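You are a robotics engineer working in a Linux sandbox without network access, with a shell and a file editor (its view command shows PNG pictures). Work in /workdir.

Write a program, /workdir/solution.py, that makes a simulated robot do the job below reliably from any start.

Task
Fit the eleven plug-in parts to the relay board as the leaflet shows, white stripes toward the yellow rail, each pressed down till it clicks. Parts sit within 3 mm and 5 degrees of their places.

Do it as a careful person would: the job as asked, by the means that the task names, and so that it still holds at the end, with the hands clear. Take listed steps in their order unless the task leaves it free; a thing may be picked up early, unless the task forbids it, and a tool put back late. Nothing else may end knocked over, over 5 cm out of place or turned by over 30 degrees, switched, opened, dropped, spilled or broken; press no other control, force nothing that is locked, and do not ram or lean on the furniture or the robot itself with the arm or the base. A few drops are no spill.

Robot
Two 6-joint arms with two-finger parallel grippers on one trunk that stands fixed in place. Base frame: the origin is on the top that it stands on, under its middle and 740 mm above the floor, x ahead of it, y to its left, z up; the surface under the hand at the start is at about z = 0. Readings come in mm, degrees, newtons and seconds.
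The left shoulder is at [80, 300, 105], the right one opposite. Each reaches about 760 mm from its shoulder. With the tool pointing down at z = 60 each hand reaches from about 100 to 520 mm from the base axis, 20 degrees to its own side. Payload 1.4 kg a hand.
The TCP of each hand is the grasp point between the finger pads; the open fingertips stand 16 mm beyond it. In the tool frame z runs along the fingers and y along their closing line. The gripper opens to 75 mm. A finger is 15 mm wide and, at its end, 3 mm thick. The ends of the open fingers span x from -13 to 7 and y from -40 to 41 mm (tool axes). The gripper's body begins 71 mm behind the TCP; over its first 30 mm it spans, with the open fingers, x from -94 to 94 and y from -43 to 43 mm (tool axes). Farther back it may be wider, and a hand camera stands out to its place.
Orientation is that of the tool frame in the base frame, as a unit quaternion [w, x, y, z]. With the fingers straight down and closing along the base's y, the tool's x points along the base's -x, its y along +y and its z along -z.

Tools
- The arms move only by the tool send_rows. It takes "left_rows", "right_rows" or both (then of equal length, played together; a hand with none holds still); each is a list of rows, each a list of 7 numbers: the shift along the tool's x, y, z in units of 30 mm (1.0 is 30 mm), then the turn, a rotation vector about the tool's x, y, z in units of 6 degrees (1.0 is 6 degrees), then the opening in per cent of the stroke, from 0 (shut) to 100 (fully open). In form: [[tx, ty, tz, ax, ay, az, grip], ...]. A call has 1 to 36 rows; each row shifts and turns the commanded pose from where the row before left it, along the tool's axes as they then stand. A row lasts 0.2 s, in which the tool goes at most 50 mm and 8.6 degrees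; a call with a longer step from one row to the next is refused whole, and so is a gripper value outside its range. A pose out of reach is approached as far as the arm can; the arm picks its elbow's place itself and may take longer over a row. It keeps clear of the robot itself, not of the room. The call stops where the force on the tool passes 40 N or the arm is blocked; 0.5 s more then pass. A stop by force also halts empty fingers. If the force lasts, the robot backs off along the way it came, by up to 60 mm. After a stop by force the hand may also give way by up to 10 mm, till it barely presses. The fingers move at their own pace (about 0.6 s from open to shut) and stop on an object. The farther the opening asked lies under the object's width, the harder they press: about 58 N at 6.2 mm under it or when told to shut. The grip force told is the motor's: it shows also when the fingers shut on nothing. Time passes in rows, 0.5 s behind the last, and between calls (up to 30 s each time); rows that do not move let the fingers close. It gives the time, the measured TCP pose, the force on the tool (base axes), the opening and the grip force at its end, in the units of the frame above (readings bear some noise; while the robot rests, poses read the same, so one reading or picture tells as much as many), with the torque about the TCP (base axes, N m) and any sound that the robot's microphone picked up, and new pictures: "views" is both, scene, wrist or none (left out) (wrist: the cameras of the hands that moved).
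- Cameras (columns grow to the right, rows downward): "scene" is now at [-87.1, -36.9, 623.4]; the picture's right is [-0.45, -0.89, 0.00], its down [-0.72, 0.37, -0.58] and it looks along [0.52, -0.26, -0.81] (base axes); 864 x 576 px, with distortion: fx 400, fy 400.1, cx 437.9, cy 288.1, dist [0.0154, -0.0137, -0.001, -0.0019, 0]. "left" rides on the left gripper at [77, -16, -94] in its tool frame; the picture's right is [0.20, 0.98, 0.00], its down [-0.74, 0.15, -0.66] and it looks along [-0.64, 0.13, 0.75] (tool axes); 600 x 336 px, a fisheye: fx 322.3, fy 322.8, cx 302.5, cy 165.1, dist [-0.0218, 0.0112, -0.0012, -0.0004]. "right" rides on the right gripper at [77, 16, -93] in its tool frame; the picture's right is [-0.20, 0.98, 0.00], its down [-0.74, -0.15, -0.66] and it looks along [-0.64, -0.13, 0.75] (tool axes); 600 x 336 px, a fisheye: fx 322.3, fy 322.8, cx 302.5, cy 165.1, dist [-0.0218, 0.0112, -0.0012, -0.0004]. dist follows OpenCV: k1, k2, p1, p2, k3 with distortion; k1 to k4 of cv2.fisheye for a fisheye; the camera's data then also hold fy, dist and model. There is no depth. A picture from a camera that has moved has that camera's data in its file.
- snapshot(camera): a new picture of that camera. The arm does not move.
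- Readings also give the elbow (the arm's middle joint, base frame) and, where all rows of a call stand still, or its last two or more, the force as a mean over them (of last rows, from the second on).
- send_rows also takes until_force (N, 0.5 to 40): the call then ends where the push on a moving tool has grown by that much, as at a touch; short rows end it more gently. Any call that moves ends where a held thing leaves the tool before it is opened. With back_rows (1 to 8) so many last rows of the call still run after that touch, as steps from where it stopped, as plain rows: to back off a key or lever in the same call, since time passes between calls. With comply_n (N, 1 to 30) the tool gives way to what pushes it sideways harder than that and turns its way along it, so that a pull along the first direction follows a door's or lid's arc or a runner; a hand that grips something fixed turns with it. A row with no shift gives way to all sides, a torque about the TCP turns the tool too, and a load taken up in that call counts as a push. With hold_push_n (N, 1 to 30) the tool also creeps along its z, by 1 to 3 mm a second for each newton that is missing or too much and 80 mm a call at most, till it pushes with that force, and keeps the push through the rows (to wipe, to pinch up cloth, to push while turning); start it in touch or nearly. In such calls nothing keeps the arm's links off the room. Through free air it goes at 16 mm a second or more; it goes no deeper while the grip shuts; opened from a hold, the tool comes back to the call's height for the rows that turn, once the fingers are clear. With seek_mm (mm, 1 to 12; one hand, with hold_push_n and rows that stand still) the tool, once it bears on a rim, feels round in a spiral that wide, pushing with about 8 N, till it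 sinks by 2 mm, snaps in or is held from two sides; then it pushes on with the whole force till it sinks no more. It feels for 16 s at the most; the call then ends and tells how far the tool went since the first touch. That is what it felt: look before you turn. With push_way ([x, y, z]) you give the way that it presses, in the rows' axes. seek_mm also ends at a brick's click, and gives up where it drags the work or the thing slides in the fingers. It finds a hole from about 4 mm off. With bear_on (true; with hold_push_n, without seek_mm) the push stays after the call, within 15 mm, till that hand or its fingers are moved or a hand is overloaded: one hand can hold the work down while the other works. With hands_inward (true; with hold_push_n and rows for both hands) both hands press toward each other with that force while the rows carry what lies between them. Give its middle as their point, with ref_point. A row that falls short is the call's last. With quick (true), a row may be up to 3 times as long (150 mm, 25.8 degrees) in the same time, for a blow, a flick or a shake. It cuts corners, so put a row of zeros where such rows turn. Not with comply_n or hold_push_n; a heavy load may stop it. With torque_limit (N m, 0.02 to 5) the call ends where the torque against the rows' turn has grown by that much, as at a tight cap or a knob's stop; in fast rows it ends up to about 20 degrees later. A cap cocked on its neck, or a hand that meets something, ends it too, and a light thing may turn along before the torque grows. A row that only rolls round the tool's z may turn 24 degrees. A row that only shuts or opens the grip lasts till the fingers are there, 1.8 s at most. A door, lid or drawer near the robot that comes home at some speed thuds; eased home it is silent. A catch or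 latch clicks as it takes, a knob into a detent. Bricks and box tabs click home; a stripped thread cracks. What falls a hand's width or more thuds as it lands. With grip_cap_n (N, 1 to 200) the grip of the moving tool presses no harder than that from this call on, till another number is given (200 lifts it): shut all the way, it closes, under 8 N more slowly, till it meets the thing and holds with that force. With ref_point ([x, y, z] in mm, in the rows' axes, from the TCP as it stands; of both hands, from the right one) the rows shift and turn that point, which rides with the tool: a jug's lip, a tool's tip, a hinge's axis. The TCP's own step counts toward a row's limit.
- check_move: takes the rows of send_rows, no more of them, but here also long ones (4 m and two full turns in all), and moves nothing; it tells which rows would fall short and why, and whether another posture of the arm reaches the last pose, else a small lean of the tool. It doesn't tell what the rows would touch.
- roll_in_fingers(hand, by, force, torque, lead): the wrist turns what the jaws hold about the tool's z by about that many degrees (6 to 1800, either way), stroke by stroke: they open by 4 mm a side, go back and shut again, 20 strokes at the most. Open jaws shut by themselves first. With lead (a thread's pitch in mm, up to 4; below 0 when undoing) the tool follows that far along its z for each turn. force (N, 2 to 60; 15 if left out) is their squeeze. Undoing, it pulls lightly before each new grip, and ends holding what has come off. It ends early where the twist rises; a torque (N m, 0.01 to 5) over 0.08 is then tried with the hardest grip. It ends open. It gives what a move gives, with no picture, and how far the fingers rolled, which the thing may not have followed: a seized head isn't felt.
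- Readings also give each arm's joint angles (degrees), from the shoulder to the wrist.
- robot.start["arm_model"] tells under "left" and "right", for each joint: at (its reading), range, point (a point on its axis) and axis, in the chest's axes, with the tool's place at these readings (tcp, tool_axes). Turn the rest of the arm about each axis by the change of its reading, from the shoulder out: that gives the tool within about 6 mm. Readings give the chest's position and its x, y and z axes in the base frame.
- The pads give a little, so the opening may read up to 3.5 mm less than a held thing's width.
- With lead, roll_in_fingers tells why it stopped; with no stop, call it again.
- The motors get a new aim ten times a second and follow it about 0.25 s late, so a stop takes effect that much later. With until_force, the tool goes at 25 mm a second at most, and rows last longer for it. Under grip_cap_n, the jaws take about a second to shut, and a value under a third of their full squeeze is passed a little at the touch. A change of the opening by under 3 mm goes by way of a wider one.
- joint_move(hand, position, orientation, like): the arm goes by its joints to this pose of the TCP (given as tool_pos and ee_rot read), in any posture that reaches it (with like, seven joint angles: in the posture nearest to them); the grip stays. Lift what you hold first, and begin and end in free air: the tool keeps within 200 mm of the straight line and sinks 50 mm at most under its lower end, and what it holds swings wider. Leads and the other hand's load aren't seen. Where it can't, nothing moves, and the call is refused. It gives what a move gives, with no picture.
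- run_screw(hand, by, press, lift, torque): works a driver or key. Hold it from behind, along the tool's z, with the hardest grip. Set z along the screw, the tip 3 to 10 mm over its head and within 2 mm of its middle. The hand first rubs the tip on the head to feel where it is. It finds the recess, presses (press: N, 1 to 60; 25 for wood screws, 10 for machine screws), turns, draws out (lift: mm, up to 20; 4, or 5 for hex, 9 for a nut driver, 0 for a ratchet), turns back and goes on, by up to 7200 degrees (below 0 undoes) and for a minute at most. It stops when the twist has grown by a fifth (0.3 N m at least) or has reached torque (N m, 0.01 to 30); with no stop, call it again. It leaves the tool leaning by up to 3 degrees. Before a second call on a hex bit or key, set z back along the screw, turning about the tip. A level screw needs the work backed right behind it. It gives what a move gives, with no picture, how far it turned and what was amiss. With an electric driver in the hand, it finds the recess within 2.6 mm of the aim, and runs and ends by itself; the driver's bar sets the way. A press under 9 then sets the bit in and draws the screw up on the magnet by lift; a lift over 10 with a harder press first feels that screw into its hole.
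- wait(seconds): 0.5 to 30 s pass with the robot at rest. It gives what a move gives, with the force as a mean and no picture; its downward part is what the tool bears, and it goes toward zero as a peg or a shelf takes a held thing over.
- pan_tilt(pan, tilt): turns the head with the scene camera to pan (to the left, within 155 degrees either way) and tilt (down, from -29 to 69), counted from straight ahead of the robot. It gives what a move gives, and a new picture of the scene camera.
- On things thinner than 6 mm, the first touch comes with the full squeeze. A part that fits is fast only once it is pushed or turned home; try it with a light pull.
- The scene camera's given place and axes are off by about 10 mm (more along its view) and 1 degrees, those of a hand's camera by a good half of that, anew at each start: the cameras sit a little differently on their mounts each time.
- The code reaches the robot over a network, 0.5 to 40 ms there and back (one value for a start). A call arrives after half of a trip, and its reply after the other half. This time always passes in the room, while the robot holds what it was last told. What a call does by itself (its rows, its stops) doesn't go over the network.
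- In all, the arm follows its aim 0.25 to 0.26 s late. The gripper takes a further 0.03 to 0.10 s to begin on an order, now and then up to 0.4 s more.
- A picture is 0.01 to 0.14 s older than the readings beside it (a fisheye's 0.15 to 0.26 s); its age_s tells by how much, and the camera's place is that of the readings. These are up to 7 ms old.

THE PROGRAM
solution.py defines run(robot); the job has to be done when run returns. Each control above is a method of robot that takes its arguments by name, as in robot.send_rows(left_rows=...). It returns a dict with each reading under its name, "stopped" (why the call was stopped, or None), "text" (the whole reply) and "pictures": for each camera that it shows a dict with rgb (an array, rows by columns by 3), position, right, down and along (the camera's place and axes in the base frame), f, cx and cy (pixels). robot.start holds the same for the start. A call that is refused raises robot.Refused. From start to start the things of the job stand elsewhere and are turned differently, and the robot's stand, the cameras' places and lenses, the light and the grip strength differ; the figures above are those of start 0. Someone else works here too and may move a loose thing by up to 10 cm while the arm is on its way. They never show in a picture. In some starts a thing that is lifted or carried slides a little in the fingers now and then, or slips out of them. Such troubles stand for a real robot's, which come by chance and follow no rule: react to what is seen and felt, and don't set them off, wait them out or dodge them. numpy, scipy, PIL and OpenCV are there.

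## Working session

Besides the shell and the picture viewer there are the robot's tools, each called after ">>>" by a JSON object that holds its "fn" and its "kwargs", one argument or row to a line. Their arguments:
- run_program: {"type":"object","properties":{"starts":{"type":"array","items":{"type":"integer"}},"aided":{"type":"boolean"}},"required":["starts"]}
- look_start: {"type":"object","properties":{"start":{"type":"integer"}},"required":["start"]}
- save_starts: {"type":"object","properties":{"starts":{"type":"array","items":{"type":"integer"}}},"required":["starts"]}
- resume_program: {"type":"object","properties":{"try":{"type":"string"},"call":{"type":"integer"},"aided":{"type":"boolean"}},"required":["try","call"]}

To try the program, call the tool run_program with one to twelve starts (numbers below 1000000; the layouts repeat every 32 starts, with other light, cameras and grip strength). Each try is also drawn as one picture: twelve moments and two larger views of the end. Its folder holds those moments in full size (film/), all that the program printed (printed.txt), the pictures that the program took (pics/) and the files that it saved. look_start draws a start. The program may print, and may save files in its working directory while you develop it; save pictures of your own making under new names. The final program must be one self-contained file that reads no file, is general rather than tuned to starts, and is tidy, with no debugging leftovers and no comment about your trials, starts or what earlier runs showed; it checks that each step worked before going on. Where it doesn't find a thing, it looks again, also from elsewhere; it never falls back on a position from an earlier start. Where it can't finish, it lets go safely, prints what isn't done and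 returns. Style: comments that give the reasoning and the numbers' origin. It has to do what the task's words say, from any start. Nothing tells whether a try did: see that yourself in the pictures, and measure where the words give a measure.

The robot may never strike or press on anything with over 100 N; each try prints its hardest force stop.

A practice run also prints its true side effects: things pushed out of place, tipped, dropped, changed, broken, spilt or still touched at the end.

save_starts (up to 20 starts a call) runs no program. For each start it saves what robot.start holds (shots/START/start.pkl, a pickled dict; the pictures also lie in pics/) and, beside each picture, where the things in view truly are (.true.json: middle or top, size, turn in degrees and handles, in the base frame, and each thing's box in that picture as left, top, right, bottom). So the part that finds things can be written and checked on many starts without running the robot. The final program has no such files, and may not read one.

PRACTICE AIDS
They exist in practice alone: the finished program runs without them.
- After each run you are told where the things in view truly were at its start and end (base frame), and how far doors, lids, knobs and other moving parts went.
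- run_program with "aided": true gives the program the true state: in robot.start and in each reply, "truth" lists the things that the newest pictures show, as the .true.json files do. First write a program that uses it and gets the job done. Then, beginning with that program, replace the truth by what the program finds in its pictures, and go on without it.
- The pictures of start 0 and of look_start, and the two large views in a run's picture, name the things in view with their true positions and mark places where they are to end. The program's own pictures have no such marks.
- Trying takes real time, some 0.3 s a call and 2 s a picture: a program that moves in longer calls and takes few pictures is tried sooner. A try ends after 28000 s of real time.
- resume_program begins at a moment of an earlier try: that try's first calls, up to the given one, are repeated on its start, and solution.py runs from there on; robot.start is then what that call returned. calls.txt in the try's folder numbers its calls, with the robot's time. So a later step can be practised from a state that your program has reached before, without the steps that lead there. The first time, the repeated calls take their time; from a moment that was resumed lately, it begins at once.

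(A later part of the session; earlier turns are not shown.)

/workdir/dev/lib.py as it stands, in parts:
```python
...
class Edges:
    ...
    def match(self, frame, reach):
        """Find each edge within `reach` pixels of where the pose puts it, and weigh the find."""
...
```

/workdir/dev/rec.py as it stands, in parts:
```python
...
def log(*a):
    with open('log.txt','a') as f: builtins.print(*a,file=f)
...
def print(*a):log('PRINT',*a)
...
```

```bash
cd /workdir; cat src/30_picture.py src/52_locate.py src/54_spot.py
```

```text
# --------------------------------------------------------------------------- pictures

# Brightness, red against green and yellow against blue, weighted to like noise.
OPPONENT = np.array([[1 / 3, 1 / 3, 1 / 3], [0.9, -0.9, 0], [0.375, 0.375, -0.75]], np.float32)


def log_chroma(rgb):
    logs = np.log(np.asarray(rgb, np.float32) + 4)
    return np.stack([logs[..., 0] - logs[..., 1], logs[..., 2] - logs[..., 1]], -1)


class Picture:
    """A picture with its lens and its camera's pose; `fingers` are the bodies that hide it."""

    def __init__(self, data, arm=None):
        self.raw = data["rgb"]
        self.size = np.array(self.raw.shape[1::-1])
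        self.fisheye = data["model"] == "fisheye"
        self.focal = np.array([data["f"], data["fy"]])
        self.centre = np.array([data["cx"], data["cy"]])
        self.distortion = np.array(data["dist"], float)
        axes = np.array([data["right"], data["down"], data["along"]]).T
        self.pose = self.told = pose(Rotation.from_matrix(axes).as_matrix(), data["position"])
        self.camera, self.fingers = "scene", []
        if arm:
            self.camera, self.read, self.causes = arm.hand, arm.read, arm.causes(arm.read)
            self.finger_shape = finger_shape(round(arm.width, 1))

    @property
    def eye(self):
        return self.pose[:3, 3]

    def project(self, points):
        local = (np.asarray(points, float) - self.eye) @ self.pose[:3, :3]
        k = self.distortion
        if self.fisheye:
            radius = np.hypot(local[..., 0], local[..., 1]) + 1e-9
            angle = np.arctan2(radius, local[..., 2])
            a2 = angle * angle
            bent = angle * (1 + a2 * (k[0] + a2 * (k[1] + a2 * (k[2] + a2 * k[3]))))
            return local[..., :2] * (bent / radius)[..., None] * self.focal + self.centre
        x, y = np.moveaxis(local[..., :2] / np.maximum(local[..., 2:], 1e-3), -1, 0)
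        r2 = np.minimum(x * x + y * y, 3)
        gain = 1 + r2 * (k[0] + r2 * (k[1] + r2 * k[4]))
        flat = np.stack([x * gain + 2 * k[2] * x * y + k[3] * (r2 + 2 * x * x),
                         y * gain + 2 * k[3] * x * y + k[2] * (r2 + 2 * y * y)], -1)
        return flat * self.focal + self.centre

    def rays(self, pixels):
        pixels = np.asarray(pixels, float)
        matrix = np.array([[self.focal[0], 0, self.centre[0]],
                           [0, self.focal[1], self.centre[1]], [0, 0, 1]])
        undistort = cv2.fisheye.undistortPoints if self.fisheye else cv2.undistortPoints
        flat = undistort(np.ascontiguousarray(pixels.reshape(-1, 1, 2)), matrix, self.distortion)
        local = unit(np.c_[flat[:, 0], np.ones(len(flat))])
        return (local @ self.pose[:3, :3].T).reshape(*pixels.shape[:-1], 3)

    def on_level(self, pixels, z):
        rays = self.rays(pixels)
        return self.eye + rays * ((z - self.eye[2]) / np.minimum(rays[..., 2:], -1e-3))

    def shows(self, pixels, margin=0):
        return ((pixels >= margin) & (pixels <= self.size - 1 - margin)).all(-1)

    @staticmethod
    def sample(image, pixels, method=cv2.INTER_LINEAR):
        """Values of an image at an (n, m, 2) array of pixels."""
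        return cv2.remap(image, pixels.astype(np.float32), None, method,
                         borderMode=cv2.BORDER_REPLICATE)

    def bench_tint(self, points):
        """The commonest chroma at these points, most of which are on bare bench."""
        pixels = self.project(points[:, None])
        colours = self.sample(self.raw, pixels)[self.shows(pixels)]
        chroma = log_chroma(colours[colours.mean(1) > 65])
        # Colour casts move the bench by up to 0.2; the pink blocks and the board lie farther.
        chroma = chroma[np.abs(chroma - log_chroma(BENCH_COLOUR)).max(1) < 0.25]
        if len(chroma) < 30:
            return None
        tint = np.median(chroma, 0)
        for radius in (0.1, 0.05, 0.03):
            distance = np.linalg.norm(chroma - tint, axis=1)
            tint = np.median(chroma[distance <= max(radius, distance.min())], 0)
        return tint

    def balance(self, tint):
        """Scale the colours so that the bench gets BENCH_COLOUR. A camera keeps its tint, but
        sets its exposure anew for each picture."""
        few = self.raw[::4, ::4].reshape(-1, 3)
        bench = few[(np.linalg.norm(log_chroma(few) - tint, axis=1) < 0.05) & (few[:, 1] > 50)]
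        level = np.percentile(bench[:, 1], 60) if len(bench) > 150 else 150.0
        seen = (level + 4) * np.exp([tint[0], 0, tint[1]]) - 4
        self.rgb = self.raw * (BENCH_COLOUR / seen).astype(np.float32)
        self.features = cv2.GaussianBlur(self.rgb @ OPPONENT.T, (0, 0), 0.6)


# ------------------------------------------------------------- fitting shapes to edges

class Edges:
    """The edges of a body that a picture should show, with the step in colour across each."""

    def __init__(self, picture, shape, frame, others=(), outline_only=False):
        self.picture = picture
        bodies = [(shape, frame), *others, *picture.fingers]
        eye, pixel = picture.eye, 1 / picture.focal[0]
        points, ways = apply(frame, shape.edge_points), shape.edge_ways @ frame[:3, :3].T
        depth, rays = np.linalg.norm(points - eye, axis=1), unit(points - eye)
        across = np.cross(rays, ways)
        keep = np.flatnonzero(picture.shows(picture.project(points), 4)
                              & (np.linalg.norm(across, axis=1) > 0.25)
                              & (rays @ picture.pose[:3, 2] > 0.3))
        keep = keep[cast(bodies, eye, rays[keep])[0] > depth[keep] - 0.5]
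        across = unit(across)

        def beside(offsets):
            fan = np.vstack([rays[keep] + across[keep] * (pixel * d) for d in offsets])
            return [a.reshape(len(offsets), len(keep), *a.shape[1:]) for a in cast(bodies, eye, fan)]

        # A true edge has different surfaces on its two sides, the nearer one being the body's.
        reach, body, material, normal = beside((-0.1, 0.1))
        own = np.where(reach[0] < reach[1], body[0], body[1]) == 0
        differs = material[0] != material[1]
        if not outline_only:
            differs |= ((normal[0] * normal[1]).sum(1) < 0.8) | (np.abs(reach[0] - reach[1]) > 3)
        keep = keep[own & differs & (np.abs(reach.min(0) - depth[keep]) < 0.5)]
        # It can be measured if both sides stay even for 2.5 pixels and no finger is near.
        _, body, material, normal = beside((-2.5, -1, 1, 2.5, -4, 4))
        colour = (shaded(material.ravel(), normal.reshape(-1, 3)) @ OPPONENT.T).reshape(6, -1, 3)
        step = (colour[2] + colour[3] - colour[1] - colour[0]) / 2
        size = np.linalg.norm(step, axis=1)
        uneven = (np.linalg.norm(colour[0] - colour[1], axis=1)
                  + np.linalg.norm(colour[2] - colour[3], axis=1))
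        good = (uneven < 0.5 * size + 1) & (size > 6) & ~(body > len(others)).any(0)
        self.index, self.step = keep[good], step[good]
        self.crease = (material[1] == material[2])[good]
        self.local = shape.edge_points[self.index]
        points = points[self.index]
        pixels = picture.project(points)
        along = unit(picture.project(points + 0.2 * ways[self.index]) - pixels)
        self.normals = np.c_[-along[:, 1], along[:, 0]]
        outward = picture.project(points + 0.2 * across[self.index]) - pixels
        self.normals *= np.sign((outward * self.normals).sum(1))[:, None]

    def match(self, frame, reach):
        """Find each edge within `reach` pixels of where the pose puts it, and weigh the find."""
        pixels = self.picture.project(apply(frame, self.local))
        self.found, self.weight = pixels, np.zeros(len(pixels))
        if not len(pixels):
            return
        offsets = np.arange(-reach - 1.5, reach + 1.51, 0.5)
        line = pixels[:, None] + offsets[:, None] * self.normals[:, None]
        along = (self.normals[:, ::-1] * [1, -1])[:, None]
        profile = sum(Picture.sample(self.picture.features, line + d * along, cv2.INTER_CUBIC)
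                      for d in (-1.2, 0, 1.2)) / 3
        slope, offsets = profile[:, 4:] - profile[:, :-4], offsets[2:-2]
        size = np.linalg.norm(self.step, axis=1)
        rise = np.einsum("ijk,ik->ij", slope, unit(self.step))
        # Which of two faces of one material is the brighter depends on the lamps.
        rise = np.where(self.crease[:, None], np.maximum(rise, -0.5 * rise), rise)
        score = rise * np.clip(rise / (np.linalg.norm(slope, axis=2) + 1e-6), 0, 1) ** 2
        inner = score[:, 1:-1]
        peaks = np.where((inner >= score[:, :-2]) & (inner > score[:, 2:]), inner, 0)
        merit = np.minimum(peaks / (0.45 * size[:, None]), 1) + 1e-4 * peaks
        best = (merit * np.exp(-0.7 * (offsets[1:-1] / reach) ** 2)).argmax(1)
        rows = np.arange(len(best))
        before, top, after = (rise[rows, best + k] for k in range(3))
        vertex = np.clip(0.5 * (before - after) / np.minimum(before - 2 * top + after, -1e-6), -1, 1)
        self.found = pixels + (offsets[best + 1] + 0.5 * vertex)[:, None] * self.normals
        strength = peaks[rows, best]
        self.weight = np.clip((strength - 2) / 14, 0, 1) * np.clip(strength / (0.25 * size), 0, 1)

    def misses(self, frame):
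        """How far the edges found lie from those of the pose, in pixels."""
        return ((self.found - self.picture.project(apply(frame, self.local))) * self.normals).sum(1)

    def slopes(self, frame, pivot):
        """Pixels that each edge moves for each part of a twist about the pivot."""
        points = apply(frame, self.local)
        moved = self.picture.project(points + 0.01 * np.eye(3)[:, None])
        gradient = ((moved - self.picture.project(points)) * self.normals).sum(2).T / 0.01
        return np.c_[gradient, np.cross(points - pivot, gradient)]


class Fit:
    """The pose of a shape that agrees best with the edges in the pictures and with a prior."""

    # Neighbouring edge points share their errors, so each counts as if good to one pixel only.
    PIXEL_ERROR = 1.0

    def __init__(self, pictures, shape, start, prior, reaches, others=(), pivot=None,
                 expected=None, outline_only=False):
        expected = start if expected is None else expected
        self.pivot = apply(expected, shape.middle) if pivot is None else pivot
        self.pose, made_at = start, None
        for reach in reaches:
            moved = np.inf if made_at is None else np.abs(
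                apply(self.pose, shape.corners) - apply(made_at, shape.corners)).max()
            if moved > 1.5:
                made_at = self.pose
                self.edges = [Edges(p, shape, self.pose, others, outline_only) for p in pictures]
            for edges in self.edges:
                edges.match(self.pose, reach)
            weight = np.concatenate([edges.weight for edges in self.edges])
            miss = np.concatenate([edges.misses(self.pose) for edges in self.edges])
            slopes = np.vstack([edges.slopes(self.pose, self.pivot) for edges in self.edges])
            pull = prior @ twist_between(self.pose, expected, self.pivot)
            twist = np.zeros(6)
            for scale in (0.6, 0.4, 0.25, 0.2, 0.2):
                trust = weight / (1 + ((miss - slopes @ twist) / (scale * reach + 0.5)) ** 2) ** 2
                weighted = slopes.T * (trust / self.PIXEL_ERROR ** 2)
                self.information = weighted @ slopes
                twist = np.linalg.solve(self.information + prior, weighted @ miss + pull)
            self.pose = twisted(self.pose, twist, self.pivot)
        self.pull = weighted @ (miss - slopes @ twist)
        close = weight * np.exp(-0.5 * ((miss - slopes @ twist) / 0.8) ** 2)
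        due = np.concatenate([np.where(edges.crease, 0.3, 1) for edges in self.edges])
        self.matched = (close * due).sum()
        self.share = self.matched / max(due.sum(), 1)


# ------------------------------------------------------------------- a part's full pose

class Crop:
    """The piece of a picture round a point, as a camera aimed at that point would show it. It
    scores poses of a part by how well each pixel that the part would cover suits its material."""

    HALF, PITCH = 80, 0.6      # pixels, and mm a pixel at the point's distance

    def __init__(self, picture, point, colour, bodies=()):
        self.picture, self.eye = picture, picture.eye
        self.distance = np.linalg.norm(point - self.eye)
        self.axes, self.focal = axes_along(unit(point - self.eye)), self.distance / self.PITCH
        steps = np.arange(-self.HALF, self.HALF + 1.0)
        self.rays = unit(np.stack(np.meshgrid(steps, steps, self.focal), -1)[:, :, 0]) @ self.axes.T
        pixels = picture.project(self.eye + self.rays)
        rgb = picture.sample(picture.rgb, pixels)
        own, bench, pink = loose_likeness(rgb, colour), likeness(rgb, "bench"), likeness(rgb, "pink")
        white = likeness(rgb, "white") * (1 - own)
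        # Nothing can be told where a known body is in front, or behind in the part's own colour.
        few = self.rays[::2, ::2]
        bodies = [*picture.fingers, *bodies]
        depth, body, material, _ = (a.reshape(*few.shape[:2], -1) for a in cast(bodies, self.eye, few.reshape(-1, 3)))
        alike = np.isin(material, [MATERIAL[name] for name in LOOKS_LIKE.get(colour, (colour,))])
        hidden = (depth < self.distance - 15) | ((body >= 0) & (body < len(picture.fingers)) & (depth < self.distance + 15))

        def widened(mask):
            return cv2.dilate(cv2.resize(mask.astype(np.float32), own.shape), np.ones((5, 5)))

        alike, shown = widened(alike), picture.shows(pixels, 1)
        doubtful = np.maximum(widened(hidden) * (1 - own * (1 - alike)), 0)
        self.own = own * (1 - alike) * shown
        ground = np.maximum(bench, 0.7 * pink) * (1 - own)
        other = np.clip(1 - own - ground - white, 0, 1)
        maps = np.zeros((len(MATERIAL), *own.shape), np.float32)
        maps[MATERIAL[colour]] = self.own + 0.15 * own * alike - ground - 0.9 * white - 0.4 * other
        maps[MATERIAL["white"]] = 2.5 * white - 1.5 * own - ground - 0.2 * other
        maps[MATERIAL["metal"]] = 0.8 * (white + other) - 0.5 * own - 0.6 * ground
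        maps[MATERIAL["pins"]] = 0.5 * (white + other) + 0.4 * own - 0.2 * ground
        maps[MATERIAL["hole"]] = 2.5 * ramp(-rgb[..., 1], -60, -40) * (1 - 0.6 * own) - 0.3 * own - ground - white
        maps *= shown * (1 - doubtful)
        maps[:, [0, -1]] = maps[:, :, [0, -1]] = -0.5
        self.maps, self.white = maps, white * (1 - doubtful) * shown
        self.telling = shown * (1 - doubtful) * (1 - 0.85 * alike)

    def seeds(self):
        """Rays to the thickest patches of the part's colour, the most central first."""
        thick = cv2.GaussianBlur(self.own, (0, 0), 8 / self.PITCH)
        rows, columns = np.nonzero((thick == cv2.dilate(thick, np.ones((21, 21)))) & (thick > 0.12))
        order = np.argsort(np.hypot(rows - self.HALF, columns - self.HALF))
        return self.rays[rows[order], columns[order]]

    def scores(self, kind, rotations, middles, count):
        """Scores of many poses, from `count` points of the nearest aspect; mm2 that suit."""
        points, materials, areas = kind.aspects
        offsets = middles - self.eye
        aspect = (np.einsum("nji,nj->ni", rotations, offsets) @ SIGHT_LINES.T).argmax(1)
        to_camera = (np.swapaxes(rotations, 1, 2) @ self.axes).astype(np.float32)
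        local = points[aspect, :count] @ to_camera + (offsets @ self.axes).astype(np.float32)[:, None]
        pixels = (local[..., :2] * (self.focal / local[..., 2:]) + (self.HALF + 0.5)).astype(np.int32)
        np.clip(pixels, 0, 2 * self.HALF, out=pixels)
        values = self.maps[materials[aspect, :count], pixels[..., 1], pixels[..., 0]]
        return values.mean(1) * areas[aspect] * self.distance ** 2 / (offsets ** 2).sum(1)

    def likeliest(self, kind, frame, shifts, axis, angles, pivot):
        """The best of the poses that a frame takes by these shifts and turns about an axis."""
        turned = np.array([twisted(frame, np.r_[0, 0, 0, np.radians(angle) * axis], pivot) for angle in angles])
        rotations = np.repeat(turned[:, :3, :3], len(shifts), 0)
        middles = ((turned @ [*kind.shape.middle, 1])[:, None, :3] + shifts).reshape(-1, 3)
        best = self.scores(kind, rotations, middles, 400).argmax()
        return pose(rotations[best], middles[best] - rotations[best] @ kind.shape.middle)

    def score(self, kind, frame):
        """The exact score of one pose, the best that it could be, and the stripe's area seen."""
        _, body, material, _ = cast([(kind.shape, frame)], self.eye, self.rays.reshape(-1, 3))
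        covered = np.flatnonzero(body == 0)
        values = self.maps.reshape(len(MATERIAL), -1)[material[covered], covered]
        on_stripe = covered[material[covered] == MATERIAL["white"]]
        sums = values.sum(), self.telling.ravel()[covered].sum(), self.white.ravel()[on_stripe].sum()
        return np.array(sums) * self.PITCH ** 2


# What else in the models has a part's colour.
LOOKS_LIKE = {"black": ("black", "finger", "hole"), "green": ("green", "pcb", "header"),
              "yellow": ("yellow", "rail")}


def first_guesses(kind, crop, ray, ground):
    """All attitudes in steps of 15 degrees, each resting where the ray meets the part's middle."""
    spins = np.array([about_z(angle) for angle in range(0, 360, 15)])
    aimed = np.array([axes_along(line).T for line in SIGHT_LINES[::2]])
    flat = (spins[:, None] @ kind.lying).reshape(-1, 3, 3)
    rotations = np.vstack([flat, (axes_along(ray) @ spins[:, None] @ aimed).reshape(-1, 3, 3)])
    heights = -(rotations[:, 2] @ (kind.shape.hull - kind.shape.middle).T).min(1)
    level = ground(crop.eye + ray * (12 - crop.eye[2]) / min(ray[2], -0.1))
    reach = (heights + level - crop.eye[2]) / min(ray[2], -0.1)
    return rotations, crop.eye + ray * reach[:, None]


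def climb(rate, rotations, middles, stages, rng):
    """Keep the best poses and let each try random small changes. A stage is (poses kept, tries
    of each, points scored, spread in mm, spread in degrees)."""
    for keep, tries, count, shift, angle in stages:
        best = np.argsort(-rate(rotations, middles, count))
        if keep < 100:
            best = distinct(rotations, middles, best, keep)
        rotations, middles = rotations[best[:keep]], middles[best[:keep]]
        for _ in range(3):
            changes = rng.normal(size=(len(middles), tries, 6)) * rng.uniform(0.2, 1.3, (len(middles), tries, 1))
            changes[:, 0] = 0
            changes[:, 1::3, 3:] = 0
            changes[:, 2::3, 3:5] = 0
            turns = Rotation.from_rotvec(np.radians(angle) * changes[..., 3:].reshape(-1, 3)).as_matrix()
            tried = (turns @ np.repeat(rotations, tries, 0), (middles[:, None] + shift * changes[..., :3]).reshape(-1, 3))
            best = rate(*tried, count).reshape(-1, tries).argmax(1) + tries * np.arange(len(middles))
            rotations, middles = tried[0][best], tried[1][best]
    rates = rate(rotations, middles, 400)
    best = distinct(rotations, middles, np.argsort(-rates), len(rates))
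    return rotations[best], middles[best], rates[best]


def distinct(rotations, middles, order, most):
    """The first poses in this order that differ from all before them by 20 degrees or 6 mm."""
    kept = []
    while len(order) and len(kept) < most:
        kept.append(order[0])
        cosines = ((rotations[order] * rotations[kept[-1]]).sum((1, 2)) - 1) / 2
        order = order[(cosines < 0.94) | (np.linalg.norm(middles[order] - middles[kept[-1]], axis=1) > 6)]
    return np.array(kept)


def laid_flat(kind, frame, ground):
    """The nearest pose in which the part lies flat, if the given one is close to it."""
    up = frame[2, :3]
    lying = max(kind.lying, key=lambda rotation: rotation[2] @ up)
    axes = turn_between(frame[:3, :3] @ lying[2], UP) @ frame[:3, :3]
    middle = apply(frame, kind.shape.middle)
    flat = pose(axes, middle - axes @ kind.shape.middle)
    corners = apply(flat, kind.shape.hull)
    feet = corners[corners[:, 2] < corners[:, 2].min() + 1]
    drop = ground(feet).min() - corners[:, 2].min()
    return shifted(flat, drop * UP) if lying[2] @ up > np.cos(np.radians(12)) and abs(drop) < 8 else None


class Guess:
    """A pose of a part that has been fitted to the edges in some crops, and its merit."""

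    def __init__(self, kind, frame, resting, crops, bodies, prior=None):
        self.kind, self.resting, self.start = kind, resting, frame
        if prior is None:
            prior = stiffness([4, 4, 1], [0.7, 0.7, 8]) if resting else stiffness(4, 6)
        self.fit = Fit([crop.picture for crop in crops], kind.shape, frame, prior, (5, 4, 3, 2, 2), bodies)
        self.pose, self.middle = self.fit.pose, apply(self.fit.pose, kind.shape.middle)
        area, most, self.stripe = sum(crop.score(kind, self.pose) for crop in crops)
        self.filled = min(area / max(most, 100), 1)
        self.merit = (area + most * 0.3 * self.fit.share) / len(crops) * (1.02 if resting else 1)


def locate(kinds, pictures, point, bodies, ground):
    """Guesses, best first, at the part that the pictures show near a point. `ground` gives the
    height of what it may rest on; `bodies` are the known things around it."""
    crops = [Crop(picture, point, kinds[0].colour, bodies) for picture in pictures]
    lead = max(crops, key=lambda crop: crop.own.sum())
    rng, found = np.random.default_rng(0), []
    for kind in kinds:
        def rate(rotations, middles, count, kind=kind):
            corners = (kind.shape.hull - kind.shape.middle) @ np.swapaxes(rotations, 1, 2) + middles[:, None]
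            hovering = np.abs((corners[..., 2] - ground(corners)).min(1))
            suits = sum(crop.scores(kind, rotations, middles, count) for crop in crops) / len(crops)
            return suits - 6 * np.clip(hovering - 1.5, 0, 15)

        for ray in lead.seeds()[:1]:
            stages = [(400, 5, 64, 2.5, 5), (60, 10, 160, 1.5, 5), (14, 18, 400, 1.0, 3), (10, 18, 400, 0.5, 2)]
            found += [(merit, kind, pose(rotation, middle - rotation @ kind.shape.middle)) for rotation, middle, merit
                      in zip(*climb(rate, *first_guesses(kind, lead, ray, ground), stages, rng))]
    found.sort(key=lambda entry: -entry[0])
    guesses = []
    for merit, kind, frame in found[:6]:
        if merit > max(0.85 * found[0][0], 30):
            flat = laid_flat(kind, frame, ground)
            guesses.append(Guess(kind, frame, False, crops, bodies))
            if flat is not None:
                guesses.append(Guess(kind, flat, True, crops, bodies))
    return sorted(guesses, key=lambda guess: -guess.merit)

# ------------------------------------------------------------------------ spotting parts

PART_COLOURS = ("black", "purple", "red", "yellow", "blue", "orange", "green")


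class Spot:
    """A patch of a part's colour that has not yet been looked at closely."""

    def __init__(self, colour, point, area):
        self.colour, self.middle, self.area = colour, point, area

    def block(self):
        return Block(pose(position=self.middle * [1, 1, 0]), (0, 0, -50), (0, 0, 20), 26)


def in_good_view(picture, point, margin):
    """Whether a point is seen steeply and closely enough to tell what lies there."""
    offset = point - picture.eye
    return (picture.shows(picture.project(point), margin) and unit(offset)[2] < -0.45
            and offset @ picture.pose[:3, 2] > 0 and np.linalg.norm(offset) < (380 if picture.fisheye else 1400))


def coloured_patches(picture, bodies, ground):
    """Spots that have a part's size and colour and that none of the known bodies explains."""
    columns, rows = np.meshgrid(*(np.arange(1, size, 3) for size in picture.size))
    rays = picture.rays(np.dstack([columns, rows])).reshape(-1, 3)
    _, body, material, _ = (a.reshape(*rows.shape, -1) for a in cast([*bodies, *picture.fingers], picture.eye, rays))
    smooth = cv2.GaussianBlur(picture.rgb, (0, 0), 0.7)
    brush = np.ones((5, 5) if picture.fisheye else (3, 3))

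    def widened(mask):
        mask = cv2.dilate(mask.astype(np.uint8), brush)
        return cv2.resize(mask, tuple(picture.size), interpolation=cv2.INTER_NEAREST) > 0

    calm = np.maximum(np.maximum(likeness(smooth, "bench"), likeness(smooth, "pink")), widened(body >= 0))
    spots = []
    for colour in PART_COLOURS:
        # The leaflet shows parts of every colour.
        alike = [MATERIAL[name] for name in ("paper", "finger", *LOOKS_LIKE.get(colour, (colour,)))]
        mask = ((likeness(smooth, colour) > 0.5) & ~widened(np.isin(material, alike))).astype(np.uint8)
        mask = cv2.morphologyEx(cv2.morphologyEx(mask, cv2.MORPH_CLOSE, brush), cv2.MORPH_OPEN, brush)
        _, labels, stats, middles = cv2.connectedComponentsWithStats(mask)
        depths = cv2.distanceTransform(mask, cv2.DIST_L2, 3)
        for label in np.flatnonzero(stats[1:, 4] > 20) + 1:
            point = picture.on_level(middles[label], 12 + ground(picture.on_level(middles[label], 12)))
            scale = np.linalg.norm(point - picture.eye) / picture.focal[0]
            area, patch = stats[label, 4] * scale ** 2, labels == label
            if not (in_good_view(picture, point, 12) and 80 < area < 2600 and stats[label, 2:4].max() * scale < 90):
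                continue
            thickness = depths[patch].max() * scale
            around = calm[cv2.dilate(patch.astype(np.uint8), np.ones((11, 11))) > mask].mean()
            # Shadows and the robot are dark too, but thinner or lighter (over 50) than the
            # buzzer, or they run out of the picture.
            inside = picture.shows(np.array([stats[label, :2], stats[label, :2] + stats[label, 2:4]]), 2).all()
            if (thickness > 7.5 and around > 0.55 and np.median(smooth[patch, 1]) < 50 and inside
                    if colour == "black" else thickness > 3.5 and around > 0.2):
                spots.append(Spot(colour, point, area))
    return spots
```

```bash
cd /workdir; export OMP_NUM_THREADS=1 OPENBLAS_NUM_THREADS=1; (nohup python3 dev/plans.py $(seq 0 31) > tmp/plans.txt 2>&1 &); cut -c1-200 runs/016_start26/log.txt | sed -n 1,110p | grep -v "^  load\|^   !" 
```

```text
look round 6 blu(273,191) ora(131,108) ora(333,98) red(188,-134) blu(684,-516) gre(476,-352) gre(390,-25) yel(704,-297) pur(613,-262) gre(211,-239) 2 1
calibrated right 7 pic 13 [ 1.  3.  8.  2.  9. 17.  9.] [  3.  -14.2  -3.4   0.1  -0.1  -0.2] [ 0.8 -0.8 -0.1 -2.5  1.4 -1.6]
look round 16 blu(272,193) ora(126,110) ora(332,97) red(186,-135) blu(686,-520) gre(476,-355) gre(390,-27) yel(705,-300) pur(614,-265) gre(210,-242) 2 1
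== BZ1 call 26 pic 17 t 81 cpu 10
look round 20 blu(272,193) ora(127,111) ora(332,97) red(186,-135) blu(684,-519) gre(476,-355) gre(390,-26) yel(705,-300) pur(613,-264) gre(210,-241) 2 1
calibrated left 5 pic 26 [1. 2. 2. 2. 2.] [  9.6 -13.8  -4.6   0.5  -0.6  -1.2] [ 0.6 -0.6  0.7 -1.1 -1.  -2.7]
PRINT setback at BZ1: the right arm did not arrive: None
look round 34 blu(275,196) ora(130,113) ora(329,95) red(184,-137) blu(679,-520) gre(472,-356) gre(386,-28) yel(701,-301) pur(609,-265) gre(208,-243) 2 0
inspect 44 black [ 196.1 -278.6   12. ] -> buzzer [ 179.1 -279.3   16.2] yaw -117 tilt 1 | true plug-in b [180.0, -266.0, 16.0] -117.0 0
inspect 46 green [ 216.9 -240.5   12. ] -> 3-way terminal block [ 200.8 -238.    13. ] yaw -19 tilt 0 | true three-way [201.0, -226.0, 13.0] -19.0 0
  recheck 47 [ 1.2 -0.2 -0.9  1.  -0.6  1. ] 0.96/0.89/900 buzzer [ 180.3 -279.8   15.2] yaw -116 tilt 1 | true plug-in b [180.0, -266.0, 16.0] -117.0 0
  picked 98 right  width 18.5 of 19.5 [ 0.   5.2 20.9] [ 0.   0.2 -1. ]
  push 111 buzzer True 3:2.4 o3:1.1 7:-0.4! end [ 0.2  0.5 -0.4  0.1  0.3  0.1] F [-2.7 -1.3  5.7] z [ 0.1  0.1 -1. ]
== U1 call 114 pic 50 t 293 cpu 40
inspect 52 purple [ 631.1 -268.2   12. ] -> processor module [ 615.7 -261.7   12.8] yaw 171 tilt 1 | true processor [614.0, -248.0, 13.0] 172.0 0
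  recheck 53 [ 2.2 -1.3 -1.8 -0.  -0.7  0.3] 0.97/0.75/1214 processor module [ 617.9 -263.    11. ] yaw 172 tilt 1 | true processor [614.0, -248.0, 13.0] 172.0 0
  picked 124 right  width 24.0 of 24.4 [-5.   0.   5.5] [-0.5  0.  -0.9]
  approach 131 short 4.9 [-4.3  2.6  5.1]
  recheck 56 [ 2.4 -1.8 -0.2 -0.2  0.3 -1.2] 0.99/0.69/1302 processor module [  93.3 -106.6   12.9] yaw -46 tilt 0 | true processor [93.0, -95.0, 13.0] -46.0 0
  set down 134
  recheck 57 [-0.3 -3.1 -0.8 -0.5  0.9  0.4] 0.92/0.66/1422 processor module [  93.  -109.7   12.1] yaw -46 tilt 1 | true processor [93.0, -95.0, 13.0] -46.0 0
  picked 142 right  width 38.6 of 40.0 [-0. -1. 16.] [ 0.  0. -1.]
  push 155 processor module True 3:7.1 o3:6.0 7:5.2 12:3.3 17:0.0! end [0.6 0.2 0.  0.1 0.2 0.2] F [ 1.1  1.3 17. ] z [-0. -0. -1.]
== F1 call 158 pic 60 t 361 cpu 51
look round 63 blu(276,197) ora(134,114) ora(329,95) red(183,-137) blu(680,-521) gre(472,-356) gre(386,-28) yel(700,-302) 2 0
inspect 65 red [ 183.6 -137.9   12. ] -> red fuse [ 177.4 -131.3   10.3] yaw -60 tilt 107 | true red fuse [177.0, -117.0, 9.0] -60.0 109
  recheck 66 [ 0.7  0.7 -0.5 -1.9  1.4 -0.2] 0.84/0.82/831 red fuse [ 178.  -130.7    9.8] yaw -60 tilt 105 | true red fuse [177.0, -117.0, 9.0] -60.0 109
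  picked 175 right  width 28.0 of 30.0 [-0. -2. 18.] [-0.  -1.   0.3]
  approach 182 short 5.5 [ 3.2 -0.4  6.8]
  recheck 69 [-0.8  1.1  1.2 -0.2  0.1 -0.4] 0.80/0.65/787 red fuse [ 248.  -436.7    5.4] yaw 164 tilt 88 | true red fuse [249.0, -423.0, 5.0] 164.0 88
  set down 185
 X 187 70 recheck the red fuse is not where it was -0.45/0.67/-193
 X 187 70 pick the red fuse is not where it was -0.45/0.67/-193
PRINT setback at F1: the red fuse is not where it was
look round 73 blu(276,197) ora(135,114) ora(328,95) blu(679,-520) gre(472,-356) gre(386,-28) red(256,-436) yel(701,-301) 2 0
inspect 76 red [ 256.6 -436.7   12. ] -> red fuse [ 248.8 -435.7    4.5] yaw 164 tilt 88 | true red fuse [249.0, -423.0, 5.0] 164.0 88
 X 199 77 recheck the red fuse is not where it was -0.25/0.70/-28
 X 199 77 pick the red fuse is not where it was -0.25/0.70/-28
PRINT setback at F1: the red fuse is not where it was
look round 80 blu(276,197) ora(130,114) ora(329,95) blu(681,-520) gre(471,-356) gre(387,-28) yel(700,-301) red(256,-436) 2 0
inspect 83 red [ 256.5 -436.6   12. ] -> red fuse [ 248.7 -436.7    4.5] yaw -16 tilt 88 | true red fuse [249.0, -423.0, 5.0] 164.0 88
  recheck 84 [-0.4  0.1  0.2  0.1 -0.1  0.2] 0.89/0.69/862 red fuse [ 248.4 -436.6    4.7] yaw -16 tilt 88 | true red fuse [249.0, -423.0, 5.0] 164.0 88
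  picked 218 right  width 27.9 of 30.0 [ 0.  2. 18.] [0.  1.  0.3]
  approach 225 short 6.6 [-2.1 -4.9  8.6]
  recheck 87 [-0.6  1.4  1.4  0.3 -0.4 -0.4] 0.91/0.70/890 red fuse [ 272.4 -351.6    5.8] yaw 135 tilt 88 | true red fuse [272.0, -338.0, 5.0] -45.0 88
  set down 228
  recheck 88 [-0.4 -0.  -0.9 -0.2  0.  -0. ] 0.90/0.80/878 red fuse [ 272.  -351.6    4.9] yaw 135 tilt 88 | true red fuse [272.0, -338.0, 5.0] -45.0 88
  approach 234 short 3.0 [ 3.3 18.2 32.1]
  picked 240 right  width 29.2 of 30.0 [-0.  -1.  19.5] [ 0.   0.7 -0.7]
  push 252 red fuse True 3:5.7 o3:4.6 7:2.4 12:-3.5! end [-1.4 -4.  -4.  -1.4  0.8 -0.1] F [1.8 0.7 9.7] z [ 0.5  0.5 -0.7]
== F2 call 255 pic 91 t 552 cpu 86
inspect 93 yellow [ 701.  -301.7   12. ] -> yellow fuse [ 704.7 -301.3    8. ] yaw 57 tilt 89 | true yellow fu [703.0, -287.0, 5.0] -123.0 88
  recheck 94 [ 0.4 -1.6 -2.9 -1.2 -0.7 -0.5] 0.91/0.93/601 yellow fuse [ 705.1 -302.8    5.1] yaw 56 tilt 90 | true yellow fu [703.0, -287.0, 5.0] -123.0 88
  picked 269 right  width 29.0 of 30.0 [-0.  -1.  19.5] [ 0.   0.6 -0.8]
PRINT setback at F2: the yellow fuse cannot go anywhere as it is held
  approach 275 short 2.6 [ 3.3 -2.6  3.7]
  aside 277 [ 187.8 -174.3    4.4]
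inspect 98 yellow [ 187.8 -174.3    4.4] -> yellow fuse [ 177.  -173.6    4.7] yaw 87 tilt 89 | true yellow fu [177.0, -159.0, 5.0] -94.0 88
  recheck 99 [ 0.6  0.8  0.3 -0.1 -0.7 -0.1] 0.95/0.79/876 yellow fuse [ 177.7 -172.9    5. ] yaw 87 tilt 89 | true yellow fu [177.0, -159.0, 5.0] -94.0 88
  picked 289 right  width 27.6 of 30.0 [ 0.   2.  14.2] [ 0.   1.  -0.3]
  approach 296 short 6.5 [-1.3 10.1  8.2]
  recheck 102 [ 0.4  2.2  0.8  0.4 -0.9  0.2] 0.95/0.84/898 yellow fuse [ 94.1 -94.5   5.3] yaw 106 tilt 88 | true yellow fu [92.0, -82.0, 5.0] -74.0 88
  set down 299
 X 302 102 pick the right arm did not arrive: None 0.95/0.84/898
PRINT setback at F2: the right arm did not arrive: None
 X 305 102 pick the right arm did not arrive: None 0.95/0.84/898
PRINT setback at F2: the right arm did not arrive: None
  recheck 103 [-0.2 -0.3  0.1  0.2 -0.6 -0. ] 0.95/0.82/887 yellow fuse [ 93.9 -94.9   5.4] yaw 105 tilt 89 | true yellow fu [92.0, -82.0, 5.0] -74.0 88
  picked 315 right  width 27.4 of 30.0 [ 0.   2.  14.2] [ 0.   1.  -0.3]
  approach 323 short 5.8 [1.  0.7 6.5]
  recheck 106 [-0.4  0.2  0.1  0.4 -0.7  0.3] 0.96/0.81/893 yellow fuse [ 246.1 -436.7    4.5] yaw 120 tilt 88 | true yellow fu [245.0, -422.0, 5.0] -60.0 88
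  set down 326
  recheck 107 [-1.3 -1.6 -0.4 -0.2  0.1 -0.1] 0.95/0.79/917 yellow fuse [ 244.9 -438.3    4.1] yaw 120 tilt 88 | true yellow fu [245.0, -422.0, 5.0] -60.0 88
  approach 333 short 4.4 [ 18.  -10.7  36.7]
 X 334 107 pick the fingers met something 4 mm early 0.95/0.79/917
PRINT setback at F2: the fingers met something 4 mm early
inspect 109 yellow [ 260.9 -439.2    4.3] -> yellow fuse [ 245.4 -437.4    4.5] yaw -60 tilt 87 | true yellow fu [245.0, -422.0, 5.0] -60.0 88
  recheck 110 [ 0.3 -0.1  0.4 -0.1  0.2  0.1] 0.95/0.85/938 yellow fuse [ 245.7 -437.6    4.9] yaw -60 tilt 87 | true yellow fu [245.0, -422.0, 5.0] -60.0 88
  picked 346 right  width 29.1 of 30.0 [ 0.   0.  20.2] [-0.  -0.9 -0.5]
  push 360 yellow fuse True 3:4.8 o3:3.9 7:1.9 12:-2.8 17:0.7 22:-1.2! end [-0.3  0.1 -1.3 -0.4  0.4 -0. ] F [-8.4 -3.7  8.3] z [ 0.6  0.6 -0.5]
== K1 call 362 pic 113 t 750 cpu 127
inspect 118 blue [276.4 197.3  12. ] -> blue relay [265.3 277.6  19.2] yaw -12 tilt 0 | true blue rela [263.0, 291.0, 19.0] -13.0 0
 X 374 118 pick no free way 0.91/0.89/892
PRINT setback at K1: no free way
  recheck 119 [ 0.4 -1.5 -2.2  0.  -0.2 -1.4] 1.00/0.47/1231 blue relay [265.7 276.   17. ] yaw -14 tilt 0 | true blue rela [263.0, 291.0, 19.0] -13.0 0
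```

```bash
cd /workdir; export OMP_NUM_THREADS=1 OPENBLAS_NUM_THREADS=1; cat dev/see.py; SC=0.7 python3 dev/see.py 016_26:70,77 016_5:95,126 016_2:27,107; sed -n 1,50p src/50_find.py
```

```text
# see.py run:no[,no..] ... -> tmp/m.png : pictures with the known things' outlines (as of the time of the picture) and noted fits
import sys;sys.path.insert(0,'/workdir/dev')
from dv import *
ims=[];sc=float(os.environ.get('SC',0.85))
for a in sys.argv[1:]:
    run,nos=a.split(':');run=run.replace('_','_start')
    N=notes(run) if os.path.exists(f'runs/{run}/notes.pkl') else []
    for no in nos.split(','):
      for no in (range(int(no.split('-')[0]),int(no.split('-')[-1])+1)):
        P=P_(run,no);things=[(shapeof(n),T) for n,T in P.things]+[(BOARD,P.board)]*(P.board is not None)
        pts=np.vstack([outline(P,S,T)[::2] for S,T in things]+[np.zeros((0,2))]);extra=[np.zeros((0,2))]
        for n,p,tool,what,kn,T in N:
            if n==no:P.pose=p;extra.append(outline(P,BOARD if what=='board' else KINDS[kn].shape,T))
        s=sc*(1 if P.fisheye else 600/864)
        im=show(P,[pts,np.vstack(extra)] if not os.environ.get('RAW') else [],s)[:int(336*sc*1.0) if P.fisheye else None]
        im=cv2.resize(im,(int(600*sc),int(336*sc)));ims.append(label(im,f'{run} {no} {P.camera} {P.by[-2 if P.by[-1] in ("snap","overlook") else -1]} c{P.call}'))
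n=int(os.environ.get('N',3))
while len(ims)%n:ims.append(ims[0]*0)
cv2.imwrite('tmp/m.png',np.vstack([np.hstack(ims[i:i+n]) for i in range(0,len(ims),n)]))

# ------------------------------------------------------------------ finding the fixtures

def ramp(value, low, high):
    return np.clip((value - low) / (high - low), 0, 1)


def band(value, low, high, soft):
    return ramp(np.minimum(value - low, high - value), -soft, soft)


# Ranges of log(red / green) and of log(blue / green), and the least green value.
TINTS = {"pcb": ((-3, -0.42), (-3, -0.2), 0), "rail": ((-0.03, 0.38), (-3, -0.55), 0),
         "pink": ((0.17, 0.5), (-0.08, 0.12), 35), "beige": ((0.02, 0.35), (-0.4, -0.09), 40),
         "bench": ((-0.22, -0.07), (-0.02, 0.14), 42), "paper": ((-0.04, 0.12), (-0.2, 0.0), 100),
         "sign": ((-3, -0.6), (0.25, 3), 0), "white": ((-0.12, 0.16), (-0.25, 0.03), 120),
         "orange": ((0.3, 0.65), (-3, -0.35), 0), "yellow": ((0.0, 0.3), (-3, -0.55), 30),
         "red": ((0.6, 3), (-0.35, 0.1), 0), "purple": ((0.08, 0.7), (0.26, 3), 0),
         "blue": ((-0.7, -0.28), (0.16, 0.5), 25), "green": ((-3, -0.36), (-0.65, -0.19), 0),
         "black": ((-0.1, 0.16), (-0.16, 0.1), -20)}


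def likeness(rgb, material):
    """From 0 to 1: how much each pixel looks like the material, in light or shade."""
    red, green, blue = np.moveaxis(np.log(np.maximum(rgb, 0) + 12), -1, 0)
    reds, blues, darkest = TINTS[material]
    bright = ramp(-rgb[..., 1], -85, -62) if material == "black" else ramp(rgb[..., 1] - darkest, -15, 15)
    return band(red - green, *reds, 0.03) * band(blue - green, *blues, 0.03) * bright


def loose_likeness(rgb, colour):
    """Where a lamp is mirrored in a part, its colour is washed out to half or less."""
    lifted = np.maximum(rgb, 0) + 12
    grey = lifted.mean(-1, keepdims=True)
    pale = likeness(grey * (lifted / grey) ** 2.2 - 12, colour) * (colour != "black")
    return np.maximum(likeness(rgb, colour), 0.6 * pale * (1 - likeness(rgb, "bench")) * (1 - likeness(rgb, "pink")))


def lay_template(picture, patches, low, high, yaws, cell):
    """Score a flat pattern at every place between the corners `low` and `high` and at every
    yaw. A patch is (material, z, weight, rectangles). Gives the scores, xs and ys."""
    half = int(max(np.hypot(max(map(abs, xs)), max(map(abs, ys)))
                   for *_, rectangles in patches for xs, ys in rectangles) / cell) + 1
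    xs, ys = (np.arange(a - half * cell, b + half * cell + 1e-6, cell) for a, b in zip(low, high))
    grid = np.stack(np.meshgrid(xs, ys, indexing="ij"), -1)
    maps = []
    for material, z, _, _ in patches:
        points = np.dstack([grid, np.full(grid.shape[:2], z)])
        pixels = picture.project(points)
        seen = picture.shows(pixels)
```

View /workdir/tmp/m.png

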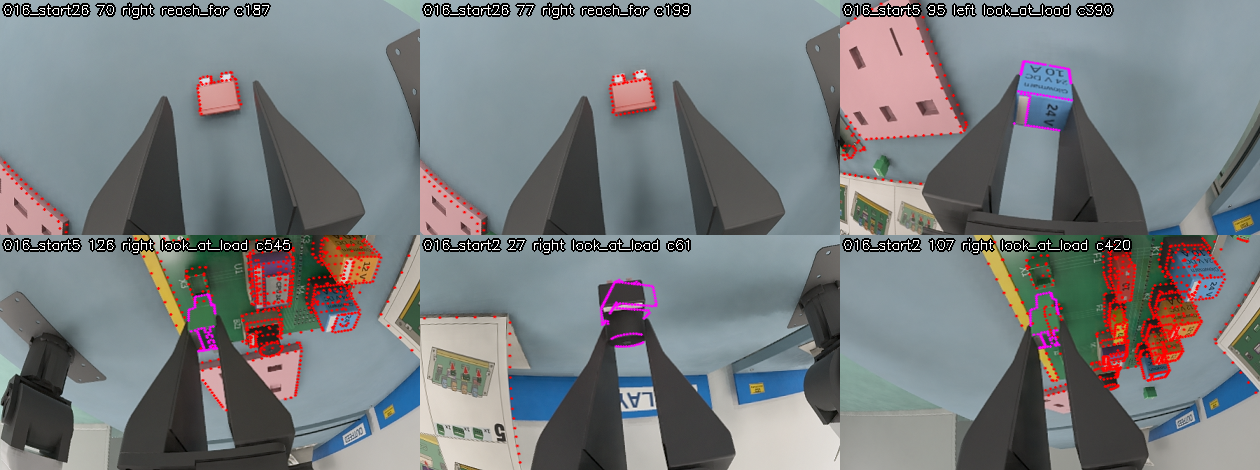

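```bash
cd /workdir; grep -h "load .* False" runs/01[456]_*/log.txt | cut -c1-150; python3 - <<'E'
import re,glob,numpy as np
X=[]
for f in glob.glob('/workdir/runs/016_*/log.txt'):
    for l in open(f):
        m=re.match(r'  load (\d+) (\w+) \[(.*)\] (\S+) (\S+)',l)
        if m:X.append([*map(float,m[4].split('/')),*map(float,m[3].split())])
X=np.array(X);print(len(X));np.set_printoptions(precision=2,suppress=True)
for c in range(2):print(np.percentile(X[:,c],[0,1,3,10,25,50]))
print(np.percentile(np.abs(X[:,3:]),[50,90,99,100],axis=0))
E
grep -h "push.*False" -B3 -A5 runs/016_start{1,5,2}/log.txt | cut -c1-260 | head -70
```

```text
  load 138 False [-0.1  0.   0.4 -0.   0.5 -0.2] 0.22/0.41/177 0.23/0.39/197
  load 143 False [ 0.1  0.1 -0.3  0.1 -0.7 -0.2] 0.25/0.40/200 0.25/0.37/197
  load 159 False [ 0.2  0.1 -0.3  0.1 -1.5 -0.1] 0.41/0.39/208 0.41/0.41/215
  load 164 False [-0.   0.1 -0.1 -0.4 -0.4  0.1] 0.18/0.34/113 0.20/0.26/126
  load 27 False [-0.3  0.1  1.   0.3  2.4  0.1] 0.64/0.25/499 0.59/0.24/524
  load 107 False [ 0.5 -0.1  0.2 -0.4  0.1  0.1] 0.49/0.18/52 0.60/0.26/65
  load 95 False [-1.3 -0.  -0.6 -0.3 -0.4 -0. ] 0.80/0.18/882 0.95/0.24/1062
  load 126 False [ 0.  -0.  -0.1  0.  -0.3  0.2] 0.47/0.21/51 0.56/0.18/60
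213
[0.32 0.41 0.48 0.7  0.8  0.89]
[0.01 0.18 0.29 0.41 0.54 0.67]
[[0.2  0.1  0.2  0.1  0.4  0.1 ]
 [0.98 0.3  0.88 0.4  1.4  0.4 ]
 [1.5  0.49 1.58 0.99 2.68 0.59]
 [2.5  0.9  3.3  1.1  9.   1.3 ]]
  load 115 True [-0.1 -0.3 -0.3  0.2  0.1 -0.2] 0.93/0.84/460 0.93/0.84/462
  load 116 True [ 0.   0.1 -0.  -0.   0.1  0. ] 0.94/0.74/359 0.90/0.36/319
  load 117 True [-0.  -0.   0.   0.  -0.1 -0. ] 0.90/0.57/232 0.86/0.27/210
  push 455 4-way terminal block False 3:9.4 o3:9.0 7:8.0 12:7.4 o3:8.7 7:7.5 12:6.8 o3:9.1 7:8.1 12:7.2 end [ 1.5  3.3  7.4  1.3 -0.1 -1.1] F [-2.8 -1.6 16.3] z [ 0.   0.8 -0.6]
  load 118 True [-0.  -0.  -0.  -0.   0.1  0. ] 0.91/0.56/209 0.59/0.06/189
  push 474 4-way terminal block False 3:9.5 o3:9.5 7:8.2 12:7.8 o3:9.1 7:7.8 12:7.3 o3:9.4 7:8.0 12:7.2 end [ 0.6  4.8  7.4  1.6  0.3 -1.5] F [-0.7 -2.9 17.3] z [ 0.   0.8 -0.6]
  load 119 True [-0.  -0.  -0.  -0.   0.1  0. ] 0.91/0.61/201 0.87/0.33/185
  push 484 4-way terminal block True 3:4.6 o3:4.0 7:1.8! end [ 0.7 -1.8  1.8 -0.4 -0.5  0.4] F [-0.7  1.3  6.3] z [ 0.   0.8 -0.6]
== end cpu 159
--
  load 118 True [-0.2  0.1 -0.1  0.2 -0.2 -0.4] 0.48/0.46/313 0.48/0.46/313
  load 119 True [ 0.2 -0.  -0.2 -0.2 -0.6  0.1] 1.00/0.41/146 1.00/0.26/147
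  load 120 True [ 0.1  0.  -0.1  0.  -0.2 -0.1] 1.00/0.40/143 1.00/0.22/145
  push 515 6-way terminal block False 3:10.4 o3:10.2 7:9.5 12:9.1 o3:10.3 7:9.8 12:9.5 o3:9.9 7:9.5 12:9.2 end [-1.6 -3.9  9.2 -1.1  0.2  0.4] F [ 0.   3.  21.7] z [ 0. -0. -1.]
  load 121 True [ 0.1  0.  -0.1  0.1 -0.3 -0. ] 1.00/0.41/140 1.00/0.17/140
  push 525 6-way terminal block True 3:4.2 o3:3.2! end [-0.3  1.   3.2  0.1  0.3 -0.2] F [-0.7 -2.1  1.4] z [-0. -0. -1.]
== X3 call 528 pic 121 t 958 cpu 155
inspect 123 green [473.3 -32.8  12. ] -> 4-way terminal block [332.3   6.9  12.9] yaw 27 tilt 0
  recheck 124 [ 1.1 -0.8 -0.5  0.  -0.5  0.2] 1.00/0.79/599 4-way terminal block [333.5   7.1  12.4] yaw 27 tilt 0
--
  load 146 True [-0.5  0.3 -0.7  0.2 -0.8  0.5] 0.59/0.49/350 0.58/0.47/349
  load 147 True [ 0.2  0.  -0.2  0.3  0.2 -0.3] 0.78/0.46/87 0.71/0.23/76
  load 148 True [ 0.   0.  -0.1  0.1 -0.2 -0.2] 0.78/0.42/86 0.46/0.17/49
  push 610 6-way terminal block False 3:10.0 o3:10.1 7:9.2 12:8.9 o3:9.6 7:9.2 12:8.4 o3:9.6 7:9.0 12:8.6 end [-2.   0.9  8.6  1.3 -0.2 -0.6] F [ 2.4  0.7 17.3] z [-0.  0. -1.]
  load 149 True [ 0.  -0.  -0.1  0.1  0.3 -0.1] 0.78/0.40/86 0.78/0.40/86
  push 622 6-way terminal block True 3:3.5 o3:3.6 7:1.9! end [ 0.7 -1.3  2.  -0.4  0.   0.3] F [1.6 0.4 9.2] z [ 0.  0. -1.]
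== X3 call 625 pic 149 t 1173 cpu 233
  recheck 150 [ 0.2 -0.2  0.1  0.2  0.1 -0.5] 1.00/0.78/517 4-way terminal block [450.7 -54.9  13.1] yaw -147 tilt 0 | true four-way  [450.0, -41.0, 13.0] -146.0 0
  picked 635 right  width 14.0 of 14.2 [ 0.   0.  12.4] [-0.2  0.  -1. ]
```

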